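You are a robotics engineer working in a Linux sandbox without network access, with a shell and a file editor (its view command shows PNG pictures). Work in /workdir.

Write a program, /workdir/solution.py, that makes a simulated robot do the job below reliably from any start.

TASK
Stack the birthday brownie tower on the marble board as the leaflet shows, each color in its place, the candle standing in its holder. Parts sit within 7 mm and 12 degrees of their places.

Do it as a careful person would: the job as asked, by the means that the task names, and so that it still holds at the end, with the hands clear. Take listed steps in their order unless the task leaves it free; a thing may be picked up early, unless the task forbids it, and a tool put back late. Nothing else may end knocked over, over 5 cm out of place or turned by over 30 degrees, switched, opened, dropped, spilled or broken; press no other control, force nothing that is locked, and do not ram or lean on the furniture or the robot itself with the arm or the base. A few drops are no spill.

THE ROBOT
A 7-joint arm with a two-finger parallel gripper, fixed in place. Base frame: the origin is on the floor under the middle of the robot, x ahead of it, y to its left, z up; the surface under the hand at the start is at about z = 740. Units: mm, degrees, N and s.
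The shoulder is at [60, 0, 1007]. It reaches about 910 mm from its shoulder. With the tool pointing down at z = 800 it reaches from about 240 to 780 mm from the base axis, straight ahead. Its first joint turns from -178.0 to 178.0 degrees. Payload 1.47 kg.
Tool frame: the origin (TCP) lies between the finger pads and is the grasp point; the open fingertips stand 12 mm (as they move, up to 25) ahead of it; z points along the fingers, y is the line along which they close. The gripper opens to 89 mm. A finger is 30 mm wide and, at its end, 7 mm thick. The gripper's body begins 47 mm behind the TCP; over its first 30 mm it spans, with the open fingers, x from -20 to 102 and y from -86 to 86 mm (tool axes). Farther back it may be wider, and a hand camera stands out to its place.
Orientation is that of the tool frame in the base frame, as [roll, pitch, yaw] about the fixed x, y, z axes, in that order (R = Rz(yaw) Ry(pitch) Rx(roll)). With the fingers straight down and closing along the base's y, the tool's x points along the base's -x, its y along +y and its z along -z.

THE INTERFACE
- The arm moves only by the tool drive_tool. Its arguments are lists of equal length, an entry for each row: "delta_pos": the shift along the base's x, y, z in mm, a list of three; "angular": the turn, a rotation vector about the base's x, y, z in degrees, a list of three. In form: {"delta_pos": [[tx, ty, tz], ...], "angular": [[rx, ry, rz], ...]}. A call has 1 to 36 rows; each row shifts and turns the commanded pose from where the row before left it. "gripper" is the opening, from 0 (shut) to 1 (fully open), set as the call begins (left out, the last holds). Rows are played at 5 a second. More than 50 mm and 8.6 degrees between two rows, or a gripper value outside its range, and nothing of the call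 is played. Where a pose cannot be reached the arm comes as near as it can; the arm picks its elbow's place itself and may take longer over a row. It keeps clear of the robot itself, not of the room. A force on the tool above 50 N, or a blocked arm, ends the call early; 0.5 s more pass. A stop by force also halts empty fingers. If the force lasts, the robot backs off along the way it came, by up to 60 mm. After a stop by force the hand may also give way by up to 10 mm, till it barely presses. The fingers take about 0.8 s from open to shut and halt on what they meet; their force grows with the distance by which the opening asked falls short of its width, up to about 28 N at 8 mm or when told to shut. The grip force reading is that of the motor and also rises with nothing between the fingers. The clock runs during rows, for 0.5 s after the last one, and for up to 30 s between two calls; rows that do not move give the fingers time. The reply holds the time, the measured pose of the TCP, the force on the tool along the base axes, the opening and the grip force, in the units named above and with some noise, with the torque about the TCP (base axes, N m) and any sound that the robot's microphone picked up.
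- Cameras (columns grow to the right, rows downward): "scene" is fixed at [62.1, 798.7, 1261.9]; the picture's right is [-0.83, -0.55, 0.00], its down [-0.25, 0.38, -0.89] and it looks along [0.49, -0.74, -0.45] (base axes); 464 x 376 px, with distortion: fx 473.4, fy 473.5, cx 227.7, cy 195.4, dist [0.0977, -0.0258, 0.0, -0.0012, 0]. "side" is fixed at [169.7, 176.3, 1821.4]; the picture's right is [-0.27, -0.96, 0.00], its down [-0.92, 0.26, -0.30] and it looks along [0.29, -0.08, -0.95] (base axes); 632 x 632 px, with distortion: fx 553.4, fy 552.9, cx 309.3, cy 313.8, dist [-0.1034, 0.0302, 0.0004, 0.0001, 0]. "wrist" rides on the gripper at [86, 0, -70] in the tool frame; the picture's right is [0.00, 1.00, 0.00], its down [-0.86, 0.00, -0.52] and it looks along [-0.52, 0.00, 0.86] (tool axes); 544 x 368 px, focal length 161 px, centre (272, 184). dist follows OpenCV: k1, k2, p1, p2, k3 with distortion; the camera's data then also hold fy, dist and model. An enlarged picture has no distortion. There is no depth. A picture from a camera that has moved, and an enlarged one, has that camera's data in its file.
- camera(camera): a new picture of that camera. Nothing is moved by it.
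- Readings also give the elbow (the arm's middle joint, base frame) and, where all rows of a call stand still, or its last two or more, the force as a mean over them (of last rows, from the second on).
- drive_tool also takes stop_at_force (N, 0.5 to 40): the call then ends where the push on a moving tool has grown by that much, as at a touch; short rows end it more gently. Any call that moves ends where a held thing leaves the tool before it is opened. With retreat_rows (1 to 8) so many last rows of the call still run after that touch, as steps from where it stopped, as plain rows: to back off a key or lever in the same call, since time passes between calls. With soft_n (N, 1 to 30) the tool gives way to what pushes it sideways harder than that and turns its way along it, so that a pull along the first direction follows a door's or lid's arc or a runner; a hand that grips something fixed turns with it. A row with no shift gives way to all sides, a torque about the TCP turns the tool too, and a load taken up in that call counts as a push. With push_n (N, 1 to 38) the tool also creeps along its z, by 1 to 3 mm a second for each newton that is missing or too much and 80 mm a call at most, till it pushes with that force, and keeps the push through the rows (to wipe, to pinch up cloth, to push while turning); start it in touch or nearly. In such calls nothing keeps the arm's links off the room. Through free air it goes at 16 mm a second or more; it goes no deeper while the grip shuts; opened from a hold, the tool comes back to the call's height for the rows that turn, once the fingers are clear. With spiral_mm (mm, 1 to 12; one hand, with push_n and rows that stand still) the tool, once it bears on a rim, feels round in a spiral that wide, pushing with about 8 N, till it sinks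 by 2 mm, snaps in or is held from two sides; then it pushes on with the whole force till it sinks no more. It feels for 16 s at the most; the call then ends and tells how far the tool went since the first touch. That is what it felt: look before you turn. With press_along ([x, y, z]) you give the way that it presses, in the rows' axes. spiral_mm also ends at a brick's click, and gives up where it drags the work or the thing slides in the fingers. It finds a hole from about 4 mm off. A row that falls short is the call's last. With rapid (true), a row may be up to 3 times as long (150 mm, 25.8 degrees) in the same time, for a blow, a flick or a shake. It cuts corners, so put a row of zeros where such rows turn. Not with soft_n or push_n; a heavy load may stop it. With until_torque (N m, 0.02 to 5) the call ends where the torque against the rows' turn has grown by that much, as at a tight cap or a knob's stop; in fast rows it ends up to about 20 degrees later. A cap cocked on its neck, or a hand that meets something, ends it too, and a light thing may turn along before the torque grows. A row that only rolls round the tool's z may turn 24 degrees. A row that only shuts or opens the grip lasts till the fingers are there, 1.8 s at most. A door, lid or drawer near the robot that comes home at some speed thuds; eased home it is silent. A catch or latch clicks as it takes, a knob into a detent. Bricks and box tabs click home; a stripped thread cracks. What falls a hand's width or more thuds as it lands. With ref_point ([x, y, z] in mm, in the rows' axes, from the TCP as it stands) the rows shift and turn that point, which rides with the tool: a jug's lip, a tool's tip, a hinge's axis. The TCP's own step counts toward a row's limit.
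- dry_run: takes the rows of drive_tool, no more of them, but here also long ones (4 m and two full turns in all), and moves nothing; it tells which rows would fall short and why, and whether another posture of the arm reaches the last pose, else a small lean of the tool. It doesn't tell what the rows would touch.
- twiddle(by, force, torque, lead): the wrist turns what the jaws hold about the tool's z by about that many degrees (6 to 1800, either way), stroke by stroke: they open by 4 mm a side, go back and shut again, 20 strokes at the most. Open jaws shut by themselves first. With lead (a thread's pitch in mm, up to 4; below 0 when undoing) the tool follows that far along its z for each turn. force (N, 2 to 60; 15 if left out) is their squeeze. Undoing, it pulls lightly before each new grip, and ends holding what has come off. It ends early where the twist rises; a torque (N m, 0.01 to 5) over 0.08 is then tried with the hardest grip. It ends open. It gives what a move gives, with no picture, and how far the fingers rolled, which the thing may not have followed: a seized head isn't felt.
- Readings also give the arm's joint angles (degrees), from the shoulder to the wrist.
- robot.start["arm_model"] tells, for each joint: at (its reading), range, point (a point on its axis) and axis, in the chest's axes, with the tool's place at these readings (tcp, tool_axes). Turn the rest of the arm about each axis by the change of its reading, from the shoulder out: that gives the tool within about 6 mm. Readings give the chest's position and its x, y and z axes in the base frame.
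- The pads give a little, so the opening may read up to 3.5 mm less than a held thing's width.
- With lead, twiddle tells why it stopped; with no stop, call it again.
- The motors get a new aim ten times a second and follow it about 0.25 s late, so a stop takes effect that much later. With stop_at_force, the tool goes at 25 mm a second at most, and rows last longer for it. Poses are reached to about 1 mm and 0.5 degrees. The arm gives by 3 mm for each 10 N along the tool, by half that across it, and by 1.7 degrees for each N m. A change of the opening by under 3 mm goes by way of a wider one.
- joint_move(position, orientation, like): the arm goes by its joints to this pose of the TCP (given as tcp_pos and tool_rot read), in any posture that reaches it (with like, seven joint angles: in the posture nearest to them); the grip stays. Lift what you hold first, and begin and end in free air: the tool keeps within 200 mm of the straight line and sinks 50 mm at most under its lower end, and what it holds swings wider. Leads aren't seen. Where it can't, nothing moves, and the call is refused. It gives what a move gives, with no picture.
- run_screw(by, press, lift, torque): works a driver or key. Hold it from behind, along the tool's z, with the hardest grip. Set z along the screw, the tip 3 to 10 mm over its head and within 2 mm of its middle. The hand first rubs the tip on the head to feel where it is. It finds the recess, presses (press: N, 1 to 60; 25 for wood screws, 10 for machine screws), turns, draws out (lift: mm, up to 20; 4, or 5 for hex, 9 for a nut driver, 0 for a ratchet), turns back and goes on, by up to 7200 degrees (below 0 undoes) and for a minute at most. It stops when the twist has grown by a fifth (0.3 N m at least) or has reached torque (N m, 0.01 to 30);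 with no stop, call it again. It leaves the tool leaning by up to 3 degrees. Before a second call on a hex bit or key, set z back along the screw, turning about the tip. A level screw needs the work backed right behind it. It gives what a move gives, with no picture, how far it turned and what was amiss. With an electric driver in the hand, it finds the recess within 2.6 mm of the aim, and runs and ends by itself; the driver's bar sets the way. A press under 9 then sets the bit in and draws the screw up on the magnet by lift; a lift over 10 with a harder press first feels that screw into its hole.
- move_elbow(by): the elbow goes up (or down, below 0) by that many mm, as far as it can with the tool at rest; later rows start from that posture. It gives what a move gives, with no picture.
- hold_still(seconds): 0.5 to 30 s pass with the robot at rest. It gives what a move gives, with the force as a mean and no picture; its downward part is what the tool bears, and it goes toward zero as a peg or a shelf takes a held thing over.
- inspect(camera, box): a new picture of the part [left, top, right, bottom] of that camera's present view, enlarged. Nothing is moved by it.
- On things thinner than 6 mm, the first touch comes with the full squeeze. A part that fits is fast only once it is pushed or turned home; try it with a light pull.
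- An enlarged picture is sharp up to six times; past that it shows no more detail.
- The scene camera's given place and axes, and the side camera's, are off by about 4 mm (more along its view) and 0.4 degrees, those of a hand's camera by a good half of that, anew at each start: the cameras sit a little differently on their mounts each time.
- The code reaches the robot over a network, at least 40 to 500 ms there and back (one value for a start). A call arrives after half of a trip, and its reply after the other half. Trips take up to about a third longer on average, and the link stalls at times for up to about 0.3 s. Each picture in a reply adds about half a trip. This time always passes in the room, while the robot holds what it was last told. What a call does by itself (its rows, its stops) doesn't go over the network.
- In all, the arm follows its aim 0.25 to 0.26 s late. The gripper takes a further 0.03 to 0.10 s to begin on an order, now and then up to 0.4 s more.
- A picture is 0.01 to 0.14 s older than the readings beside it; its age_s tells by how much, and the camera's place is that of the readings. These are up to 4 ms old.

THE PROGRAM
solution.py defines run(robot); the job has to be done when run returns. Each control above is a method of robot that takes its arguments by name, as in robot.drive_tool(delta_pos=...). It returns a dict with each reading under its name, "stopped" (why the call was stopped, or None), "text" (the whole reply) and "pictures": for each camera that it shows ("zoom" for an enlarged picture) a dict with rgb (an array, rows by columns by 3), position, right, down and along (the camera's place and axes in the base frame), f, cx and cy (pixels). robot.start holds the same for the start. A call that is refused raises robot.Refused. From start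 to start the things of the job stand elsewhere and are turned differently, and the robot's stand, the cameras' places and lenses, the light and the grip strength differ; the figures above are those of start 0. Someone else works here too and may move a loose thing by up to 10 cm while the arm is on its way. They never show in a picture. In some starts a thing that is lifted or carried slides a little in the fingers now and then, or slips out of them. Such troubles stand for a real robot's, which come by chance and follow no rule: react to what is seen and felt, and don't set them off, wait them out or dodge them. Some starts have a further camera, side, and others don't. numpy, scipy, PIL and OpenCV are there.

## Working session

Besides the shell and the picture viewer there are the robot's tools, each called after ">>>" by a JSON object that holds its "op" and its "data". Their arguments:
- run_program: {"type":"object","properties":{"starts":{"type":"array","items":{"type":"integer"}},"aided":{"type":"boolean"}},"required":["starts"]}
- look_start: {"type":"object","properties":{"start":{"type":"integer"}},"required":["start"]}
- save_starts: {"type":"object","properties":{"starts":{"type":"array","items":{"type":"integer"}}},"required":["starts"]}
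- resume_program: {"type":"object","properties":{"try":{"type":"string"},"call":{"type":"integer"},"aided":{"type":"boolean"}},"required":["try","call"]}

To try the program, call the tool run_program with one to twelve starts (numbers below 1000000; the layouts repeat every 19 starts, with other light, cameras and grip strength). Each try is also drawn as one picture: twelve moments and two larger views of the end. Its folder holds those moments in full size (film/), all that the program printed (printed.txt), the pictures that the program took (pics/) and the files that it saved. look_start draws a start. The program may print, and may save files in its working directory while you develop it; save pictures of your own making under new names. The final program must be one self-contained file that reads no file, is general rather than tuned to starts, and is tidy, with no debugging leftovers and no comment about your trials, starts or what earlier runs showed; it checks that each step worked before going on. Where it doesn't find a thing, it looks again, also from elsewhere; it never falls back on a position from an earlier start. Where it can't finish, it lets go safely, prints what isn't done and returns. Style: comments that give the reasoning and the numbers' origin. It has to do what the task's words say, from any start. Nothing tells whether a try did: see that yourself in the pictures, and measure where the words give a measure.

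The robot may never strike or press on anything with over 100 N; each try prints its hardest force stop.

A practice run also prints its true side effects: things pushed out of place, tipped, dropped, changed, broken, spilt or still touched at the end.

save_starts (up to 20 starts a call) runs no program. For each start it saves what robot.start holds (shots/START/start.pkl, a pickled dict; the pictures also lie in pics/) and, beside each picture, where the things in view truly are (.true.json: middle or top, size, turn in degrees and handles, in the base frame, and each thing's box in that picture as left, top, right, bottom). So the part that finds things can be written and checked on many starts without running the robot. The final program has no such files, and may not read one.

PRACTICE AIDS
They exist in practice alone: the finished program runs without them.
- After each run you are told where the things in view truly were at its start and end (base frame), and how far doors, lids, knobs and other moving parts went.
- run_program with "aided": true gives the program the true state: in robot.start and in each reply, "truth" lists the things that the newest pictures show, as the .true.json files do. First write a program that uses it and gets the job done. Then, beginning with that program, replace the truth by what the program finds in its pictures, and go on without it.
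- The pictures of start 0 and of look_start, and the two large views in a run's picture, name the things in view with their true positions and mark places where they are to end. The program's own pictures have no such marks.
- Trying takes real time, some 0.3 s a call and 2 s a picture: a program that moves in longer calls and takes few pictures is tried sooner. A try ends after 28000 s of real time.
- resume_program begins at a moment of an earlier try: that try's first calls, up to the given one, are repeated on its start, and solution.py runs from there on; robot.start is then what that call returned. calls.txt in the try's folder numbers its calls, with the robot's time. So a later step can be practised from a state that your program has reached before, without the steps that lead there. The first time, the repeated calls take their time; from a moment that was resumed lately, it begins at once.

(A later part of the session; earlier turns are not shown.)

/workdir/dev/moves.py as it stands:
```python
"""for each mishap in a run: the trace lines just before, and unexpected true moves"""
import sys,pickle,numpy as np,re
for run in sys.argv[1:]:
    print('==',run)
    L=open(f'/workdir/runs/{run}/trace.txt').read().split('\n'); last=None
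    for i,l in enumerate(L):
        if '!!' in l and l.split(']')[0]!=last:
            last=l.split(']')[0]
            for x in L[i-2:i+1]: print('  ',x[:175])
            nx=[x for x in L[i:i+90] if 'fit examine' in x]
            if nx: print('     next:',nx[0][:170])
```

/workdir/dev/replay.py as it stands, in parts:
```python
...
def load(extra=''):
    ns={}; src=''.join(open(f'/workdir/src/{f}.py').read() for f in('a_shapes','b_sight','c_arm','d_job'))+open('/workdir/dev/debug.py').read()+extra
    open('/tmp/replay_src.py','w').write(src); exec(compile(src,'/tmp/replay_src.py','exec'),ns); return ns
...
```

```bash
cd /workdir; sed -n 331,769p src/d_job.py
```

```text
    # ------------------------------------------------------------ taking hold

    @staticmethod
    def grip_pose(point, depth, yaw, tilt, width, slant=0.0):
        """The pose with the pads round this point and their leading corner a depth beyond it,
        straight down or at a slant. Tilted pads lead with one corner, so the point is taken
        nearer that corner."""
        side = 1 if tilt + slant >= 0 else -1
        lead = -Z * depth - heading(yaw) * side * 15 * (1 - abs(tilt + slant) / 45)
        corner = point + turn(heading(yaw + 90) * slant) @ lead
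        return np.r_[corner - attitude(yaw, tilt) @ [-15 * side, 0, fingertip(width)], yaw, tilt]

    def stances(self, body):
        """Yields (cost, yaw, tilt, slant) for the ways to take a body so that a turn about the line
        of closing, by its slant, will stand it upright. Pins are best taken at a tilt of 25: the
        wrist camera then looks past the fingers straight down, and the arm reaches 100 mm further."""
        pin, up = body.kind in PINS, body.axes[:, 2]
        skews = [0]
        if pin and abs(up[2]) > 0.95:
            yaws = range(-90, 91, 15)
        elif pin:
            yaws, skews = [bearing(up), bearing(-up)], [0, 20, -20]     # closing pads swivel a lying pin into line
        else:
            levelest = min(abs(body.axes[2, :2]))
            yaws = [bearing(np.cross(axis, Z) * sign) for axis in body.axes.T[:2] for sign in (1, -1)
                    if abs(axis[2]) < levelest + 0.15]
        best, tilts = (25, (25, 33, 41, 10, 0, -10, -20, -30)) if pin else (0, (0, 15, 30, -15, -30))
        for yaw, skew, tilt in itertools.product(yaws, skews, tilts):
            slant = np.degrees(np.arctan2(up @ heading(yaw), up[2]))
            upright = wrap(tilt + slant)
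            # The others can be turned step by step, but the candle has to get there in one go.
            if body.kind != "candle" or -35 < upright < 95:
                awkward = abs(tilt - best) + 2 * abs(upright - best) + abs(upright - np.clip(upright, *self.TILTS))
                yield (awkward + abs(yaw - bearing(body.centre)) / 8 + abs(yaw - self.arm.aim[3]) / 15
                       + 30 * (abs(yaw) > 135) + 5 * abs(skew)), yaw + skew, tilt, slant

    def grasps(self, body, shallow):
        """Yields the options for taking a body."""
        for cost, yaw, tilt, slant in self.stances(body):
            if body.kind in SQUARES:
                # In a crowd the fingers open less, reach less deep, or take the square off its middle.
                grips = [(0, self.DEEP, 58), (8, self.DEEP, 52)] * (not shallow) + [(60, self.SHALLOW, 52), (70, self.SHALLOW, 48)]
                ways = [(extra + 3 * abs(aside), self.grip_pose(body.centre + Z * HIGH / 2 + heading(yaw) * aside,
                                                               depth + abs(tilt) / 4, yaw, tilt, SIDE), opening)
                        for extra, depth, opening in grips for aside in (0, 8, -8, 15, -15)]
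            else:
                # The holder is taken by its tube, just clear of the flange; the candle so high that the
                # fingers will stay clear of the holder. A fallen holder is taken by its flange, without
                # reaching down to a tray's rim; for a lying candle the fingers go down to the floor.
                level, depth, width = (9.5, 6, 13) if body.kind == "holder" else (6, 8, 7)
                if body.lean > 75:
                    level, depth, width, slant = (1, 7, 21, 0) if body.kind == "holder" else (12, 3.4, 7, 0)
                pose = self.grip_pose(body.along(level), depth, yaw, tilt, width, slant)
                ways = [(0, pose, 34), (15, pose, width + 9)]
            for extra, pose, opening in ways:
                extra += 40 * sum(abs(pose - failed).max() < 12 for failed in self.failed)
                yield Option(cost + extra + apart(body.centre, self.board.centre) / 30, pose, self.hover(body, pose), opening, body)

    def hover(self, body, pose):
        """The pose above a grasp at which the fingertips are well clear of the thing."""
        return raised(pose, body.top + 44 - pose[2])

    def best_grasp(self, bodies, shallow):
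        option = self.cheapest([option for body in bodies for option in self.grasps(body, shallow)], 6)
        if option is None:
            raise Mishap(f"no room or reach to take the {bodies[0].kind}")
        return option

    def fetch(self, bodies, shallow=False):
        """Takes the handiest of these things, looking at it and its neighbours once more just before."""
        arm = self.arm
        bodies = list(dict.fromkeys(self.uppermost(body) for body in bodies))
        for body in [body for body in bodies if not body.sure]:
            self.examine(body)
        self.unwind()
        option = self.best_grasp(bodies, shallow)
        body = option.body
        self.failed.append(option.pose)     # till it has worked
        self.travel(option.above, option.opening)
        view = arm.look(body.centre, 50 if body.kind in PINS else 75)
        # The view of an upright hand is steep and near enough to tell a square's height too.
        if not self.refit(body, [view], rise=body.kind in SQUARES and not shallow and option.pose[4] == 0):
            body.sure = False
            raise Mishap(f"the {body.kind} is no longer where it was")
        for other in self.others(body):
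            if other.kind in SQUARES and apart(other.centre, body.centre) < 80 and apart(other.centre, self.board.centre) > 100:
                self.refit(other, [view], noise=1.5)
        self.failed.pop()
        _, pose, above, opening, _ = self.taken = self.best_grasp([body], shallow)
        self.failed.append(pose)
        self.travel(above, opening, rest=0)
        if arm.move(raised(pose, 4), pose, step=[5, 2], feel=3):
            if arm.position[2] > pose[2] + 3:
                body.sure = False
                raise Mishap(f"the fingers met something on their way down to the {body.kind}")
            arm.move(raised(arm.aim, 1))
        # Asking for 6 mm less than a square's width holds it without crushing it.
        arm.grip(0 if body.kind in PINS else SIDE - 6)
        if not self.holds(body.kind):
            body.sure = False
            width = arm.width
            arm.grip(opening)
            raise Mishap(f"the fingers closed to {width:.0f} mm on the {body.kind}")
        self.failed.pop()
        self.things.remove(body)
        self.load = Body(body.kind, arm.axes.T @ (body.centre - arm.position), arm.axes.T @ body.axes)
        # The pads centre the thing and turn it square to themselves.
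        self.load.centre[1] = 0
        up = self.load.axes[:, 2] * [1, 0, 1]
        self.load.axes = turn(Y * np.degrees(np.arctan2(up[0], up[2])))
        if body.kind in PINS:
            arm.move(raised(arm.aim, 24), step=6, rest=0)   # straight up, out of its hole

    def holds(self, kind):
        low, high = {"holder": (9, 24), "candle": (3.5, 9)}.get(kind, (38.5, 47))
        return low < self.arm.width < high

    def measure_load(self, view, noise=0.0):
        """Brings the load's place in the hand up to date. Between the pads it can only shift
        along them, most readily downwards, and turn about the line of closing."""
        arm = self.arm
        if not self.holds(self.load.kind):
            raise Mishap(f"the {self.load.kind} is no longer in the hand")
        ahead, across = heading(arm.aim[3]), arm.axes[:, 1]
        freedoms = [np.r_[ahead * 2, 0, 0, 0], np.r_[Z * -4, 0, 0, 0], np.r_[0, 0, 0, across * 4]]
        expected = self.carried()
        found = fit([expected], [view], self.things, freedoms, margin=25, stiffness=0.004)
        if found.match > 0.5 and np.linalg.norm(found.centre - expected.centre) > noise:
            self.load = Body(found.kind, arm.axes.T @ (found.centre - arm.position), arm.axes.T @ found.axes)
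        return found

    def upright_tilt(self):
        """The tool's tilt at which the load stands upright."""
        up = self.load.axes[:, 2]
        return np.degrees(np.arctan2(up[0], -up[2]))

    def holding_at(self, point, level, yaw, tilt):
        """The pose that puts the point at this level on the load's axis at that place."""
        return np.r_[point - attitude(yaw, tilt) @ self.load.along(level), yaw, tilt]

    def line_up(self, point, level, within):
        """Brings the point at this level on the load's axis to that place; left to itself the arm
        ends up to 2.5 mm off. It heeds no change under 1 mm, so each correction goes by way of a
        pose 3 mm higher."""
        arm = self.arm
        for gain in (1, 0.8, 0.6, 0.5, 0.5, 0.5, 0.5, 0.5):
            error = point - self.carried().along(level)
            if np.hypot(*error[:2]) < within and abs(error[2]) < 2:
                return
            pose = arm.aim + np.r_[gain * error, 0, 0]
            arm.move(raised(pose, 3), pose, step=3)

    def let_go(self, opening):
        """Opens, rises clear of the thing, and returns it as it now stands in the room."""
        arm = self.arm
        body = self.carried()
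        arm.grip(opening)
        self.load = None
        self.things.append(body)
        arm.move(self.hover(body, arm.aim), step=15)
        return body

    # ------------------------------------------------------------ the squares

    def slot(self, index):
        kind, forward, left, layer = PLAN[index]
        return Body(kind, self.board.centre + self.board.axes @ [forward * PITCH, left * PITCH, 9 + HIGH * (layer + 0.5)],
                    self.board.axes)

    def occupant(self, slot):
        for thing in self.all_of(slot.kind):
            if thing.sure and thing.lean < 6 and apart(thing.centre, slot.centre) < 14 and abs(thing.top - slot.top) < 6:
                return thing
        return None

    def built(self):
        return [square for square in (self.occupant(self.slot(index)) for index in range(len(PLAN))) if square]

    @staticmethod
    def misfit(square, slot):
        """How far a square is off, as a share of the 7 mm and 12 degrees allowed."""
        return max(apart(square.centre, slot.centre) / 7, abs(wrap(square.yaw - slot.yaw, 90)) / 12)

    def placing(self, goal, height, tilt):
        """The best option for setting the load down at the goal, or None. A finger's rib is 14 mm
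        thick and the gaps are 15 mm, so with a neighbour on both of its axes the square is set
        down 3 mm away from one of them, which leaves the fingers room to open."""
        if gap([goal.moved(Z * 4).box], [thing.box for thing in self.things]) < 1:
            return None
        options = []
        for quarter, aside in itertools.product(range(-2, 3), (0, 3, -3, 4.5, -4.5)):
            yaw = wrap(goal.yaw, 90) + 90 * quarter
            place = goal.moved(heading(yaw + 90) * aside)
            pose = self.holding_at(place.centre, 0, yaw, tilt)
            cost = 20 * abs(aside) + abs(yaw - self.arm.aim[3]) / 10 + abs(yaw) * (0.05 + abs(tilt) / 50)
            if abs(yaw) < 150:
                options.append(Option(cost, pose, raised(pose, height), SIDE + 5, place))
        return self.cheapest(options, 12)

    def lower(self, height):
        """Lowers the load by about this much, till it rests. The last 11 mm, by which it may have
        slid in the fingers, go at 10 mm a second."""
        arm = self.arm
        goal = raised(arm.aim, -height)
        arm.move(raised(goal, min(11, height)), raised(goal, -8), step=[5, 2], feel=2.5, rest=0)
        if arm.position[2] > goal[2] + 11:
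            arm.move(raised(arm.aim, 15))
            raise Mishap(f"the {self.load.kind} met something above its place")

    def set_down(self, option):
        """Carries the load over its place, checks it and the board there, and sets it down."""
        arm, centre, (yaw, tilt) = self.arm, option.body.centre, option.pose[3:]
        height = option.above[2] - option.pose[2]
        self.travel(option.above)
        if height > HIGH:
            view = arm.look(self.carried().centre, 110)
            load = self.measure_load(view, noise=4)
            if self.on_board(load) and not self.board_stays([view], load):
                raise Mishap("the board is no longer where it was")
            height -= 7
            arm.move(self.holding_at(centre + Z * height, 0, yaw, tilt), step=3)
        self.line_up(centre + Z * height, 0, 1.0)
        self.lower(height)
        body = self.let_go(option.opening)
        if body.kind in SQUARES and body.lean < 15:
            body.become(Body(body.kind, [*body.centre[:2], centre[2]], turn(Z * yaw)))
            body.sure = self.refit(body, [arm.look(body.centre, 55)])
        if not body.sure:
            self.examine(body)

    def park(self):
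        """Sets the load down on the roomiest bare place, turned as far towards upright as the hand
        can tilt. A square that then still leans on its edge settles on the nearest face."""
        tilt = np.clip(self.upright_tilt(), *self.TILTS)
        hanging = self.carried(np.r_[0, 0, 0, 0, tilt])
        height = hanging.centre[2] - min(points[:, 2].min() for _, points in hanging.parts())
        boxes = [thing.box for thing in self.things]
        for spot in sorted(self.bare, key=lambda spot: apart(spot.centre, self.board.centre) / 3 - min(gap([spot.box], boxes), 100))[:12]:
            option = self.placing(spot.moved(Z * (height - HIGH / 2)), 35, tilt)
            if option:
                return self.set_down(option)
        raise Mishap("no free place to set the load down")

    def fill(self, index):
        """Brings a square to this place of the plan, or trues up the one that is there."""
        slot = self.slot(index)
        square = self.occupant(slot)
        height = HIGH + 12
        if square and not self.load:
            self.trued[index] += 1
            self.fetch([square], shallow=True)
            height = 4
        elif not self.load:
            loose = [thing for thing in self.others(*self.built()) if thing.kind in SQUARES]
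            # A square that has come to lie on the board has to go first, whatever its colour.
            choices = list(filter(self.on_board, loose)) or [thing for thing in loose if thing.kind == slot.kind]
            if not choices:
                raise Mishap(f"no {slot.kind} square is to be seen")
            self.fetch(choices)
        # A square that needs the hand to lean far is set down elsewhere first, to be taken anew.
        tilt = self.upright_tilt()
        ready = self.load.kind == slot.kind and abs(tilt) < 20 and self.carried(np.r_[0, 0, 0, 0, tilt]).lean < 5
        option = ready and self.placing(slot, height, tilt)
        if option:
            self.set_down(option)
        else:
            self.park()

    def check_tower(self):
        """Looks straight down on the tower, since setting one thing down may nudge another."""
        self.unwind()
        self.travel(self.arm.facing(self.board.along(9 + HIGH), 0, 22, 250))
        view = self.look(self.board.along(9 + HIGH), 110)
        if not self.board_stays([view]):
            raise Mishap("the board is no longer where it was")
        for square in self.built():
            if not self.refit(square, [view], noise=0.5):
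                square.sure = False
                raise Mishap(f"a {square.kind} square of the tower is out of place")

    # ------------------------------------------------------------ holder and candle

    SINK = {"holder": 15.0, "candle": 12.0}     # the peg's length, and the depth of the holder's bore

    def socket(self, kind):
        """What a pin goes into."""
        return self.all_of("iced" if kind == "holder" else "holder")[0]

    def planted(self, pin):
        socket = self.socket(pin.kind)
        seat = socket.mouth - Z * self.SINK[pin.kind]
        foot = pin.along(-pin.half[2])
        return pin.sure and pin.lean < 10 and apart(foot, seat) < 4 and abs(foot[2] - seat[2]) < 4

    def plant(self, kind):
        """Sets the holder's peg in the iced square, or the candle in the holder."""
        arm, socket = self.arm, self.socket(kind)
        if not self.load:
            if not self.all_of(kind):
                raise Mishap(f"the {kind} is not to be seen")
            self.fetch(self.all_of(kind))
        option = self.load.kind == kind and self.planting(socket)
        if not option:
            return self.park()
        yaw, foot = option.pose[3], -self.load.half[2]
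        # After two misses, the aim is varied by about the play between pin and hole.
        for nudge in [(0, 0), (0, 0), (0.7, 0), (-0.7, 0), (0, 0.7), (0, -0.7), (0.8, 0.8), (-0.8, -0.8)]:
            # From 25 mm short of it, the fingers don't hide the hole, which a miss may have shifted.
            self.travel(self.holding_at(socket.mouth + Z * 14 - heading(yaw) * 25, foot, yaw, self.upright_tilt()))
            self.find_hole(socket)
            self.measure_pin(socket)
            mouth = socket.mouth + [*nudge, 0]
            arm.move(self.holding_at(mouth + Z * 9, foot, yaw, self.upright_tilt()), step=10)
            self.measure_pin(socket)
            self.line_up(mouth + Z * 3, foot, 0.45)
            # 6 N let the pin's bevel guide it in, and are still gentle on the cake.
            arm.move(raised(arm.aim, -self.SINK[kind] - 8), step=1, feel=6, rest=0)
            sunk = mouth[2] - self.carried().along(foot)[2]
            if sunk > self.SINK[kind] / 2:
                return self.examine(self.let_go(arm.width + 10))
            arm.move(raised(arm.aim, sunk + 14), step=5, rest=0)
        raise Mishap(f"the {kind} does not go into the {socket.kind}")

    def planting(self, socket):
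        """The best option for putting the load into the socket, or None. With the line of closing
        towards the scene camera, that camera sees just the shifts and turns that the pads leave free."""
        sideways = bearing(socket.centre - self.arm.robot.start["pictures"]["scene"]["position"]) + 90
        tilt, options = self.upright_tilt(), []
        for half_turn, off in itertools.product((0, 180), (0, 20, -20)):
            yaw = wrap(sideways + half_turn + off)
            pose = self.holding_at(socket.mouth - Z * self.SINK[self.load.kind], -self.load.half[2], yaw, tilt)
            options.append(Option(abs(off) + abs(yaw) / 2, pose, raised(pose, 30), self.arm.width + 10, socket))
        return self.cheapest(options, 3) if -35 < tilt < (95 if self.load.kind == "candle" else 65) else None

    def find_hole(self, socket):
        """Brings the socket's place up to date: by its outline, then more finely by its dark hole."""
        view = self.look(socket.mouth, 32)
        if not self.refit(socket, [view]):
            socket.sure = False
            raise Mishap(f"the {socket.kind} is no longer where it was")
        hole = fit([Body("hole", socket.mouth)], [view], [], SLIDE, margin=6)
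        if hole.match > 0.7:
            socket.centre = socket.centre + hole.centre - socket.mouth

    def measure_pin(self, socket):
        """The wrist camera looks along a held pin, so the scene camera measures it better. That
        camera's place is known only to a few mm, so its view is first shifted till it shows the
        socket where the wrist camera found it."""
        side = self.arm.look((self.carried().centre + socket.centre) / 2, 65, "scene")
        shifts = [np.r_[axis * 4, 0, 0, 0] for axis in side.axes[:2]]
        guesses = [socket.moved(side.axes[:2].T @ shift) for shift in ((0, 0), (10, 10), (10, -10), (-10, 10), (-10, -10))]
        for guesses in (guesses, [socket]):     # roughly, then finely
            found = fit(guesses, [side], self.others(socket), shifts, margin=30)
            side.position = side.position - (found.centre - socket.centre)
        if found.match < 0.6 or self.measure_load(side).match < 0.5:
            if self.measure_load(self.arm.look(self.carried().centre, 35)).match < 0.5:
                raise Mishap(f"the {self.load.kind} can't be made out in the hand")

    # ------------------------------------------------------------ the whole

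    def undone(self):
        """What is not yet as the leaflet shows it, in the leaflet's order: (name, stage, step)."""
        steps = []
        for index, (kind, forward, left, layer) in enumerate(PLAN):
            square = self.board and self.occupant(self.slot(index))
            # While a square is free to be trued up, 0.7 of what is allowed leaves 2 mm for the measurement's error.
            free = square and self.uppermost(square) is square and self.trued[index] < 3
            if not square or self.misfit(square, self.slot(index)) > (0.7 if free else 1.0):
                steps.append((f"{kind} square at ({forward}, {left}) of layer {layer + 1}", layer, partial(self.fill, index)))
        for stage, kind in enumerate(PINS, 3):
            if steps or not any(self.planted(pin) for pin in self.all_of(kind)):
                steps.append((kind, stage, partial(self.plant, kind)))
        return steps

    def withdraw(self):
        """After a mishap: finds out whether the load is still held, and rises clear."""
        arm = self.arm
        arm.take_aim(arm.aim[3])
        if self.load and not self.holds(self.load.kind):
            self.load = None
        with suppress(Mishap):      # a stretched arm may not get all the way up
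            arm.move(raised(arm.aim, 40), step=20)
        self.go_home()

    def work(self):
        """Does the first step that isn't done, again and again. The tower is looked over between
        its stages, and the whole table after each mishap."""
        calibrated = surveyed = False
        checked = mishaps = 0
        for _ in range(70):     # it takes 22 rounds when all goes well
            try:
                if not surveyed:
                    if mishaps:
                        self.withdraw()
                    else:
                        self.arm.unfold()
                    if not calibrated:
                        self.locate_board()
                        self.calibrate()
                        calibrated = True
                    self.survey()
                    surveyed = True
                _, stage, step = (self.undone() + [("", 5, None)])[0]
                if stage != checked and self.built():
                    self.check_tower()
                    checked = stage
                elif step:
                    step()
                else:
                    return
            except Exception as mishap:     # a refused call or an unusable picture calls for a new look too
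                print(f"Looking again ({type(mishap).__name__}): {mishap}")
                mishaps += 1
                if mishaps > 12:
                    return
                surveyed, checked = False, None

    def put_back(self):
        self.travel(self.taken.above)
        self.arm.move(raised(self.taken.pose, -5), step=3, feel=3)
        self.let_go(self.taken.opening)

    def retire(self):
        """Sets down what the hand may still hold, and takes the hand out of the way."""
        for release in (self.park, self.put_back, self.park):
            with suppress(Mishap, self.arm.robot.Refused):
                self.withdraw()
            with suppress(Mishap, self.arm.robot.Refused):
                if not self.load:
                    return
                release()


def run(robot):
    job = Job(robot)
    job.work()
    job.retire()
    left = [name for name, *_ in job.undone()]
    print("Not done: " + "; ".join(left) if left else "The tower stands, with holder and candle.")
```

```bash
cd /workdir; ls runs | tail -12; python3 dev/moves.py 026_start167 | head -80; cat dev/debug.py
```

```text
025_start152
025_start153
025_start154
025_start156
025_start163
025_start165
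026_start156
026_start165
026_start166
026_start167
026_start169
026_start170
== 026_start167
   [38 t=73]    j drive_tool [620, 27, 839] [-180, 0, 1] [5, 26, -2, 105, 1, 49, 1]
   [38 t=73]    STOP stopped in row 10: the held thing left the tool; the commanded pose is now the measured one
   [40 t=77] !! fill stopped in row 10: the held thing left the tool; the commanded pose is now the measured one
     next: [63 t=112]    fit examine fudge [633.7, 135.4, 765.9] yaw 4.4 lean 41.9 m 0.98 s 1.06 d [-3.6, 2.0, 7.5] err [-0.3, -0.6, -1.1] -5.6 tilt 136
   [64 t=112]    j drive_tool [708, 279, 818] [-180, 0, 13] [19, 61, 9, 48, -9, 71, 13]
   [66 t=116]    fit refit fudge [678.4, 294.3, 780.4] yaw 17.6 lean 0.0 m 0.98 s 0.45 d [-30.8, 14.8, 22.0] err [16.4, 4.3, 22.4] 0.6 tilt 0
   [66 t=116] !! fetch the fudge is no longer where it was
     next: [89 t=152]    fit examine fudge [662.1, 290.5, 758.2] yaw 17.9 lean 0.5 m 0.97 s 0.94 d [-0.3, -0.5, -0.2] err [0.1, 0.5, 0.2] 0.9 tilt 0
   [245 t=355]    fit refit fudge [694.5, 351.2, 758.4] yaw 12.3 lean 0.0 m 0.98 s 0.95 d [-1.0, -0.9, 0.0] err [-0.5, 0.2, 0.4] 0.3 tilt 0
   [247 t=358]    j drive_tool [694, 349, 816] [180, 0, 13] [30, 74, -6, 26, 5, 81, 15]
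   [249 t=360] !! fetch the arm fell short of its goal
     next: [323 t=467]    fit examine fudge [498.4, 238.2, 758.9] yaw 6.0 lean 17.0 m 0.73 s 0.99 d [-1.7, -1.4, -3.5] err [-2.6, -0.8, -2.1] 38.0 tilt 90


# ================= development harness (not part of the final program)
import pickle as _pk, time as _time, traceback as _tb, sys as _sys, zlib as _zl
_LOG = []
_REC = []
_CAP = 800
_TRUTH = {'t': [], 'time': 0}
_NAME = {'fudge brownie': 'fudge', 'blondie': 'blondie', 'red velvet square': 'red', 'iced square': 'iced', 'marble board': 'board', 'candle holder': 'holder'}
def _log(*a):
    _LOG.append(f"[{len(_REC)} t={_TRUTH['time']:.0f}] " + ' '.join(str(np.round(x, 2).tolist()) if isinstance(x, (np.ndarray, float, np.floating)) else str(x) for x in a))
class _Recorder:
    def __init__(s, robot):
        s._r = robot; s.start = robot.start; s.Refused = robot.Refused
    def __getattr__(s, name):
        def call(**kw):
            if len(_REC) > _CAP: raise SystemExit('call cap')
            r = getattr(s._r, name)(**kw)
            if name in ('joint_move', 'move_elbow') or len(kw.get('delta_pos', [])) > 7 and name == 'drive_tool': _log('   j', name, np.round(r['tcp_pos']).astype(int).tolist(), np.round(r['tool_rot']).astype(int).tolist(), np.round(r['joint angles']).astype(int).tolist())
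            if r.get('stopped') and 'as was asked' not in r['stopped']: _log('   STOP', r['stopped'])
            _REC.append((name, kw, {**r, 'pictures': {c: {k: v for k, v in p.items() if k != 'rgb'} for c, p in r.get('pictures', {}).items()}}))
            if r.get('would fall short'): _log('   dry', r['text'][:260].replace('\n', ' '))
            if r.get('truth') and r.get('pictures'): _TRUTH['t'] = r['truth']
            if 't' in r: _TRUTH['time'] = r['t']
            return r
        return call
_fit = fit
def fit(guesses, views, others, freedoms, *a, **k):
    b = _fit(guesses, views, others, freedoms, *a, **k)
    T = [t for t in _TRUTH['t'] if _NAME.get(t['name']) == b.kind]
    e = ''
    if T:
        t = min(T, key=lambda t: np.linalg.norm(b.centre - t['centre']))
        e = f"err {np.round(b.centre - t['centre'], 1).tolist()} {wrap(b.yaw - t['yaw'], 90):.1f} tilt {t['tilt']}"
    _log('   fit', _sys._getframe(1).f_code.co_name, b.kind, np.round(b.centre, 1), f'yaw {b.yaw:.1f} lean {b.lean:.1f} m {b.match:.2f} s {b.seen:.2f} d {np.round(b.centre - guesses[0].centre, 1).tolist()}', e)
    return b
def _trace(name):
    f = getattr(Job, name)
    def g(self, *a, **k):
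        _log(name, *[x.kind if isinstance(x, Body) else x for x in a if not isinstance(x, list)])
        try:
            r = f(self, *a, **k)
        except Exception as m:
            _log('!!', name, m if isinstance(m, Mishap) else _tb.format_exc()[-500:]); raise
        if name in ('fetch', 'lower', 'line_up'): _log('  ->', self.arm.position, self.arm.aim, 'w', self.arm.width, 'load', self.load.centre, self.upright_tilt())
        if name == 'calibrate': _log('  ->', self.arm.lens, self.board.centre, self.board.yaw, self.arm.white)
        return r
    setattr(Job, name, g)
for _n in ('calibrate', 'survey', 'examine', 'fetch', 'fill', 'park', 'lower', 'check_tower', 'plant', 'line_up', 'let_go', 'withdraw', 'go_home', 'locate_board'): _trace(_n)
def _score(T):
    b = [t for t in T if t['name'] == 'marble board'][0]; R = turn(Z * wrap(b['yaw'], 90)); out = []
    for k, f, l, layer in PLAN + [('holder', 0, 0, PLAN[-1][3] + 0.5)]:
        p = np.array(b['centre']) + R @ [f * PITCH, l * PITCH, 9 + HIGH * (layer + 0.5)]
        c = [t for t in T if _NAME.get(t['name']) == k]
        if not c: out.append('?'); continue
        t = min(c, key=lambda t: np.linalg.norm(p - t['centre'])); a = abs(wrap(t['yaw'] - b['yaw'], 90)) * (k != 'holder')
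        out.append(f"{np.linalg.norm(p - t['centre']):.1f}" + (f'/{a:.0f}deg' if a > 4 else '') + (f"/tilt{t['tilt']}" if t['tilt'] > 3 else ''))
    print('off:', ' '.join(out))
_run = run
def run(robot):
    t0 = _time.process_time(); _LOG.clear(); _REC.clear()
    try:
        rr = _Recorder(robot); _run(rr)
        if robot.start.get('truth') and type(robot).__name__ != 'Replay': _score(robot.camera(camera='scene')['truth'])
    except BaseException:
        _log(_tb.format_exc()); print(_tb.format_exc()[-700:])
    finally:
        open('trace.txt', 'w').write('\n'.join(_LOG) + '\n')
        if type(robot).__name__ != 'Replay': _pk.dump((robot.start, _REC), open('rec.pkl', 'wb'))
        print(f"calls {len(_REC)} t {_TRUTH['time']:.0f} cpu {_time.process_time() - t0:.0f}")
```

```bash
cd /workdir; python3 - <<'E'
import pickle,numpy as np
s,R=pickle.load(open('runs/026_start167/rec.pkl','rb'))
for i in range(242,254):
    n,kw,r=R[i]
    print(i,n,{k:(np.round(np.sum(v,axis=0),1).tolist(),len(v)) if k in('delta_pos','angular') else v for k,v in kw.items()},r.get('tcp_pos'),r.get('joint angles'),r.get('gripper_width'),r.get('contact_force'))
    if i in (247,248,246): print('    ',r['text'][:600].replace('\n',' | '))
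E
sed -n '/^\[249 /,/^\[330 /p' runs/026_start167/trace.txt | grep -v 'fit survey\|fit refit' | head -60
```

```text
242 dry_run {'delta_pos': ([125.2, 329.7, -155.9], 6), 'angular': ([-0.6, 7.0, 10.6], 6)} None None None None
243 drive_tool {'delta_pos': ([125.2, 329.7, -121.2], 13), 'angular': ([-0.6, 7.0, 10.6], 13), 'gripper': 0.651685393258427} [694.7, 349.8, 815.9] [23.5, 51.2, 10.0, 70.8, -17.4, 45.5, 28.9] 57.5 [-0.7, 0.2, 0.7]
244 inspect {'camera': 'wrist', 'box': [156, 128, 378, 279]} None None None None
245 dry_run {'delta_pos': ([0.7, -0.6, -34.0], 4), 'angular': ([-3.0, 14.7, 1.7], 4)} None None None None
246 drive_tool {'delta_pos': ([0.7, -0.6, 0.0], 4), 'angular': ([-3.0, 14.7, 1.7], 4), 'gripper': 0.651685393258427} [694.1, 349.1, 815.6] [30.2, 73.6, -5.6, 25.6, 5.2, 80.6, 15.0] 57.5 [0.2, 0.5, 0.8]
     t: 357.9 | tcp_pos: [694.1, 349.1, 815.6] | tool_rot: [179.9, -0.4, 12.7] | contact_force: [0.2, 0.5, 0.8] | wrist_torque: [0.03, -0.02, 0.02] | gripper_width: 57.5 | grasp_force: 0.0 | joint angles: [30.2, 73.6, -5.6, 25.6, 5.2, 80.6, 15.0] | elbow: [318.2, 146.8, 1040.1] | joints allow a turn about the tool's z of: [0.0, 0.0] | chest position: [-0.1, 0.0, 1006.9] | chest axes: [[1.0, -0.0001, 0.0], [0.0001, 1.0, 0.0], [0.0, 0.0, 1.0]]
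247 drive_tool {'delta_pos': ([0.0, 0.0, -34.0], 10), 'angular': ([0.0, 0.0, 0.0], 10), 'stop_at_force': 3} [693.9, 349.1, 816.4] [30.2, 73.5, -5.5, 25.5, 5.2, 80.7, 15.1] 57.5 [-0.1, -0.6, 0.2]
     t: 358.6 | tcp_pos: [693.9, 349.1, 816.4] | tool_rot: [179.9, -0.4, 12.7] | contact_force: [-0.1, -0.6, 0.2] | wrist_torque: [0.0, 0.02, 0.03] | gripper_width: 57.5 | grasp_force: 0.0 | joint angles: [30.2, 73.5, -5.5, 25.5, 5.2, 80.7, 15.1] | elbow: [318.2, 146.8, 1040.1] | out of reach, approached as far as the arm can: row 1 (row 1: the arm is stretched; short by 6.0 mm and 0.0 degrees) | joints allow a turn about the tool's z of: [160.0, -190.0] | chest position: [-0.1, 0.0, 1006.9] | chest axes: [[1.0, 0.0, 0.0], [0.0, 1.0, 0.0], [0.0, 0.0, 1.0]]
248 hold_still {'seconds': 0.5} [693.9, 349.1, 816.2] [30.2, 73.5, -5.5, 25.6, 5.2, 80.7, 15.1] 57.5 [0.3, 0.0, 0.1]
     t: 359.7 | tcp_pos: [693.9, 349.1, 816.2] | tool_rot: [179.9, -0.4, 12.7] | contact_force: [0.3, 0.0, 0.1] | mean force: [-0.24, -0.21, -0.21] | wrist_torque: [-0.02, -0.02, -0.04] | gripper_width: 57.5 | grasp_force: 0.1 | joint angles: [30.2, 73.5, -5.5, 25.6, 5.2, 80.7, 15.1] | elbow: [318.2, 146.8, 1040.1] | chest position: [-0.1, 0.0, 1006.9] | chest axes: [[1.0, 0.0, 0.0], [0.0, 1.0, 0.0], [0.0, 0.0, 1.0]]
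249 hold_still {'seconds': 0.5} [693.9, 349.1, 816.2] [30.2, 73.5, -5.5, 25.6, 5.1, 80.7, 15.1] 57.5 [-0.7, 0.8, -0.6]
250 drive_tool {'delta_pos': ([0.0, 0.0, 40.0], 4), 'angular': ([0.1, 0.0, 0.0], 4)} [692.4, 348.1, 846.7] [29.4, 70.8, -3.0, 25.7, 3.2, 82.9, 15.3] 57.5 [-0.4, -0.1, 0.3]
251 hold_still {'seconds': 0.5} [692.2, 348.1, 846.5] [29.4, 70.8, -3.1, 25.7, 3.2, 83.0, 15.3] 57.5 [0.0, -0.8, -0.4]
252 drive_tool {'delta_pos': ([-262.2, -348.1, 173.5], 15), 'angular': ([-0.5, 0.4, -12.7], 15), 'gripper': 1.0} [429.0, 1.4, 1020.0] [13.3, -21.5, -11.1, 129.1, -4.5, 72.1, 4.1] 88.4 [0.6, 0.5, -0.1]
253 joint_move {'position': [430.0, 0.0, 1020.0], 'orientation': [180, 0, 0], 'like': [0, -20, 0, 130, 0, 70, 0]} [430.5, 0.3, 1019.7] [0.1, -20.9, 0.0, 129.0, -0.2, 71.8, 0.0] 88.4 [0.6, -0.2, -0.2]
[249 t=360] !! fetch the arm fell short of its goal
[249 t=360] !! fill the arm fell short of its goal
[249 t=360] withdraw
[252 t=363] go_home
[252 t=363]    j drive_tool [429, 1, 1020] [180, 0, 0] [13, -22, -11, 129, -4, 72, 4]
[253 t=367]    j joint_move [430, 0, 1020] [180, 0, 0] [0, -21, 0, 129, 0, 72, 0]
[254 t=368] survey
[254 t=368]    j drive_tool [434, -215, 986] [-180, -31, -60] [-32, -24, 7, 147, -26, 34, 54]
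[256 t=371]    j drive_tool [523, -258, 985] [180, -31, 0] [4, -5, -37, 129, 26, 32, -52]
[258 t=374]    j drive_tool [521, 2, 984] [180, -31, 0] [1, -20, 0, 147, -1, 22, 1]
[260 t=377]    j drive_tool [520, 263, 984] [180, -31, 0] [-3, -5, 36, 129, -26, 32, 53]
[262 t=379]    j drive_tool [428, 218, 984] [-180, -31, 60] [32, -25, -7, 148, 26, 33, -54]
[264 t=382]    fit board_stays board [617.3, 20.5, 749.4] yaw 0.6 lean 0.0 m 0.85 s 0.47 d [-0.6, 0.7, 0.0] err [-0.7, 0.5, 0.4] -0.4 tilt 0
[264 t=382]    fit find_leaflet leaflet [948.1, 106.8, 829.0] yaw -1.9 lean 30.0 m 0.87 s 0.12 d [26.7, 6.8, 0.0] 
[264 t=382] check_tower
[264 t=382]    j drive_tool [569, 22, 937] [-180, -22, 0] [2, -3, 0, 134, -2, 28, 4]
[266 t=387]    fit board_stays board [617.3, 20.0, 749.4] yaw 0.1 lean 0.0 m 0.84 s 0.46 d [-0.5, 0.2, 0.0] err [-0.7, -0.0, 0.4] -0.9 tilt 0
[266 t=387] fill 9
[266 t=387] fetch
[267 t=387]    j drive_tool [693, 349, 815] [-180, 0, 102] [31, 75, -12, 24, 12, 82, -76]
[271 t=394]    j drive_tool [695, 348, 779] [-180, 0, 102] [30, 75, -6, 30, 7, 76, -75]
[273 t=398]   -> [694.8, 347.6, 779.0] [695.21, 349.22, 779.95, 102.35, 0.0] w 41.9 load [1.42, 0.0, 23.05] 0.2
[274 t=398]    j drive_tool [645, 46, 863] [180, 0, 91] [14, 28, -11, 97, 7, 55, -90]
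[276 t=402]    fit measure_load fudge [644.9, 47.0, 838.6] yaw -89.4 lean 0.4 m 0.98 s 0.49 d [0.0, -0.6, -1.1] err [-0.1, -2.0, -3.4] -0.4 tilt 0
[276 t=402]    fit board_stays board [619.0, 19.2, 749.4] yaw 0.6 lean 0.0 m 0.89 s 0.34 d [1.1, -0.6, 0.0] err [1.0, -0.8, 0.4] -0.4 tilt 0
[277 t=403] line_up [646.1, 48.56, 833.42] 0 1.0
[279 t=406]   -> [646.5, 47.0, 856.0] [646.65, 47.92, 856.56, 90.51, 0.2] w 41.9 load [1.42, 0.0, 23.05] 0.2
[279 t=406] lower 33.0
[279 t=406]    j drive_tool [646, 47, 821] [180, 0, 91] [13, 32, -10, 98, 7, 50, -91]
[280 t=410]   -> [645.6, 46.9, 821.4] [646.65, 47.92, 821.4, 90.51, 0.2] w 41.9 load [1.42, 0.0, 23.05] 0.2
[280 t=410] let_go 47.0
[283 t=412] fill 10
[283 t=412] fetch
[284 t=412]    j drive_tool [465, -204, 819] [-180, 0, 7] [5, 12, -31, 131, 10, 39, -41]
[288 t=418]    j drive_tool [465, -202, 783] [-180, 0, 7] [3, 17, -29, 132, 15, 34, -44]
[290 t=422]   -> [464.6, -202.3, 782.8] [464.53, -201.34, 781.73, 6.82, 0.0] w 42.1 load [0.0, 0.0, 25.07] 0.1
[291 t=422]    j drive_tool [646, -10, 865] [180, 0, 90] [8, 28, -11, 96, 6, 56, -95]
[293 t=426]    fit measure_load red [646.2, -10.3, 839.6] yaw -89.7 lean 0.1 m 0.96 s 0.92 d [-0.0, 0.2, -0.5] err [0.2, -0.3, -0.4] 0.3 tilt 0
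[293 t=426]    fit board_stays board [618.6, 21.8, 749.4] yaw 0.5 lean 0.0 m 0.75 s 0.15 d [0.7, 2.0, 0.0] err [0.6, 1.8, 0.4] -0.5 tilt 0
[294 t=427] line_up [646.61, -8.44, 833.42] 0 1.0
[295 t=429]   -> [645.9, -8.1, 858.6] [646.21, -6.69, 857.98, 90.51, 0.1] w 42.1 load [0.0, 0.0, 25.07] 0.1
[295 t=429] lower 33.0
[295 t=429]    j drive_tool [647, -8, 825] [-180, 0, 91] [8, 32, -10, 98, 7, 51, -96]
[296 t=432]   -> [646.8, -8.0, 824.8] [646.21, -6.69, 824.8, 90.51, 0.1] w 42.1 load [0.0, 0.0, 25.07] 0.1
[296 t=432] let_go 47.0
[299 t=435] fill 11
[299 t=435] fetch
[300 t=435]    j drive_tool [635, 131, 838] [180, -15, 95] [8, 30, 1, 99, 19, 52, -98]
[304 t=439]    j drive_tool [635, 132, 789] [180, -15, 95] [7, 35, 2, 100, 20, 46, -100]
[306 t=444]   -> [634.9, 132.4, 789.2] [634.44, 133.44, 789.27, 94.85, 15.0] w 42.0 load [-3.32, 0.0, 23.18] -122.26
[306 t=444] park
[307 t=444]    j drive_tool [514, 240, 814] [-180, 30, 1] [34, 42, -16, 83, 20, 86, 12]
[309 t=448]    fit measure_load fudge [497.7, 239.4, 793.6] yaw 0.7 lean 94.0 m 0.97 s 0.84 d [-2.1, -0.0, -1.5] err [-2.3, 0.4, -0.4] -9.3 tilt 91
[310 t=450] line_up [500.0, 240.0, 789.37] 0 1.0
[311 t=451]   -> [513.7, 240.5, 807.5] [514.39, 241.81, 808.0, 0.51, -30.0] w 42.0 load [-3.32, 0.0, 23.18] -122.26
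[311 t=451] lower 28.0
[311 t=451]    j drive_tool [515, 240, 781] [180, 30, 1] [35, 46, -16, 83, 22, 83, 11]
[312 t=454]   -> [514.6, 239.8, 780.9] [514.39, 241.81, 780.9, 0.51, -30.0] w 42.0 load [-3.32, 0.0, 23.18] -122.26
[312 t=454] let_go 47.0
[314 t=457] examine fudge
```

```bash
cd /workdir; python3 - <<'E'
import pickle,numpy as np,glob,json,collections
s,R=pickle.load(open('runs/026_start167/rec.pkl','rb'))
m=s['arm_model']
print(m if not isinstance(m,dict) else json.dumps(m,default=lambda x:np.round(x,1).tolist())[:1500])
print(collections.Counter(t['name'] for t in s['truth']))
for f in sorted(glob.glob('shots/*/start.pkl'))[:20]:
    d=pickle.load(open(f,'rb')); print(f, d['chest position'], list(d['pictures']), end=' | ')
E
cat dev/drop.py dev/short.py
```

```text
{"at": [48.08, 2.73, 1.14, 96.37, -0.06, 80.9, -130.77], "range": [[-175.0, 175.0], [-116.0, 118.0], [-175.0, 175.0], [-3.0, 181.0], [-175.0, 175.0], [-95.0, 178.0], [-175.0, 175.0]], "point": [[60.0, 0.0, 0.0], [60.0, 0.0, 0.0], [69.3, 10.4, 292.7], [103.6, 50.1, 290.2], [332.5, 315.5, 312.5], [332.5, 315.5, 312.5], [382.1, 373.0, 215.5]], "axis": [[0.0, 0.0, 1.0], [-0.7441, 0.6681, 0.0], [0.0318, 0.0354, 0.9989], [-0.7573, 0.6531, 0.001], [0.6448, 0.7478, -0.1582], [-0.7574, 0.653, 0.0], [0.0001, 0.0, -1.0]], "slides": [false, false, false, false, false, false, false], "tcp": [382.1, 373.0, 65.7], "tool_axes": [[-1.0, 0.0, -0.0001], [0.0, 1.0, 0.0], [0.0001, 0.0, -1.0]]}
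Counter({'fudge brownie': 7, 'blondie': 4, 'red velvet square': 2, 'marble board': 1, 'iced square': 1, 'candle holder': 1})
shots/0/start.pkl [0.1, -0.1, 1007.1] ['scene', 'wrist', 'side'] | shots/1/start.pkl [-0.1, -0.0, 1007.0] ['scene', 'wrist', 'side'] | shots/10/start.pkl [0.1, 0.0, 1007.1] ['scene', 'wrist', 'side'] | shots/11/start.pkl [0.1, 0.1, 1006.9] ['scene', 'wrist', 'side'] | shots/12/start.pkl [0.0, 0.0, 1007.1] ['scene', 'wrist', 'side'] | shots/13/start.pkl [0.1, 0.0, 1007.0] ['scene', 'wrist', 'side'] | shots/14/start.pkl [-0.0, -0.1, 1007.0] ['scene', 'wrist', 'side'] | shots/15/start.pkl [0.1, -0.1, 1007.2] ['scene', 'wrist', 'side'] | shots/16/start.pkl [-0.0, -0.0, 1007.2] ['scene', 'wrist', 'side'] | shots/17/start.pkl [-0.1, 0.1, 1007.0] ['scene', 'wrist', 'side'] | shots/18/start.pkl [0.0, -0.1, 1006.8] ['scene', 'wrist', 'side'] | shots/2/start.pkl [0.1, -0.0, 1006.9] ['scene', 'wrist', 'side'] | shots/3/start.pkl [-0.1, 0.1, 1006.8] ['scene', 'wrist', 'side'] | shots/4/start.pkl [0.0, 0.1, 1007.0] ['scene', 'wrist', 'side'] | shots/5/start.pkl [-0.1, -0.1, 1007.1] ['scene', 'wrist', 'side'] | shots/6/start.pkl [0.1, -0.2, 1007.0] ['scene', 'wrist', 'side'] | shots/7/start.pkl [-0.1, -0.0, 1006.9] ['scene', 'wrist', 'side'] | shots/8/start.pkl [0.1, 0.1, 1006.9] ['scene', 'wrist', 'side'] | shots/9/start.pkl [0.0, 0.1, 1006.9] ['scene', 'wrist', 'side'] | 
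# dev only: let go in mid-carry. _DROPS[layout] = [(kind, nth carry of that kind, share of the way, extra height, extra tilt)]
_LAY = {(584,2):0,(587,-4):1,(653,7):2,(618,16):3,(607,6):4,(573,8):5,(582,0):6,(607,-2):7,(642,9):8,(598,14):9,(575,-4):10,(582,2):11,(629,18):12,(629,12):13,(578,-6):14,(618,20):15,(585,-5):16,(596,8):17,(570,14):18}
_todo = []; _count = collections.Counter()
_fetch = Job.fetch
def _f(self, *a, **k):
    _fetch(self, *a, **k)
    kind = self.load.kind; _count[kind] += 1
    for d in _todo:
        if d[0] == kind and d[1] == _count[kind]:
            arm = self.arm; here = arm.aim.copy(); goal = here.copy()
            goal[:2] += (self.board.centre[:2] + d[5] - here[:2]) * d[2] if len(d) > 5 else (self.board.centre[:2] - here[:2]) * d[2]
            goal[4] += d[4]; goal[2] = self.table + 60
            while self.clearance(goal, arm.width) < 14: goal[2] += 4
            goal[2] += d[3]
            self.travel(goal, rest=0); w = arm.width
            arm.grip(w + 10); arm.grip(0 if kind in PINS else SIDE - 6)
            _log('## DROP', kind, arm.position)
            raise Mishap('test drop')
Job.fetch = _f
_run2 = run
def run(robot):
    b = [t for t in robot.start['truth'] if t['name'] == 'marble board'][0]['centre']
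    _todo[:] = _DROPS.get(_LAY[min(_LAY, key=lambda k: apart(k, b))], []); _count.clear()
    _run2(robot)
_CAP = 700

PLAN[:] = [(k, a, b, l - 1) for k, a, b, l in PLAN[9:]]
def _missing(self):
    kit = ["holder", "candle"] + ["fudge"] * 7 + ["blondie"] * 4 + ["red"] * 2 + ["iced"] + ["stand"]
    for thing in self.things + [self.load] * bool(self.load):
        if thing.kind in kit: kit.remove(thing.kind)
    return kit
Job.missing = _missing
_CAP = 250
```

```bash
cd /workdir; cat dev/ed.py; awk 'length>120{print FILENAME":"FNR": "length}' src/*.py
```

```text
class Ed:
    def __init__(s,f): s.f=f'/workdir/src/{f}.py' if '/' not in f else f; s.s=open(s.f).read()
    def r(s,a,b):
        assert s.s.count(a)==1,(s.s.count(a),a); s.s=s.s.replace(a,b); return s
    def span(s,a,b,new):
        assert s.s.count(a)==1,(s.s.count(a),a); i=s.s.index(a); j=s.s.index(b,i+1) if b else len(s.s); s.s=s.s[:i]+new+s.s[j:]; return s
    def w(s): open(s.f,'w').write(s.s)
src/b_sight.py:148: 123
src/b_sight.py:193: 122
src/b_sight.py:201: 121
src/b_sight.py:220: 130
src/b_sight.py:236: 125
src/b_sight.py:263: 125
src/c_arm.py:57: 124
src/d_job.py:32: 124
src/d_job.py:60: 122
src/d_job.py:238: 129
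src/d_job.py:245: 122
src/d_job.py:318: 122
src/d_job.py:319: 123
src/d_job.py:372: 131
src/d_job.py:387: 132
src/d_job.py:416: 128
src/d_job.py:497: 122
src/d_job.py:502: 121
src/d_job.py:568: 138
src/d_job.py:681: 123
src/d_job.py:699: 126
```

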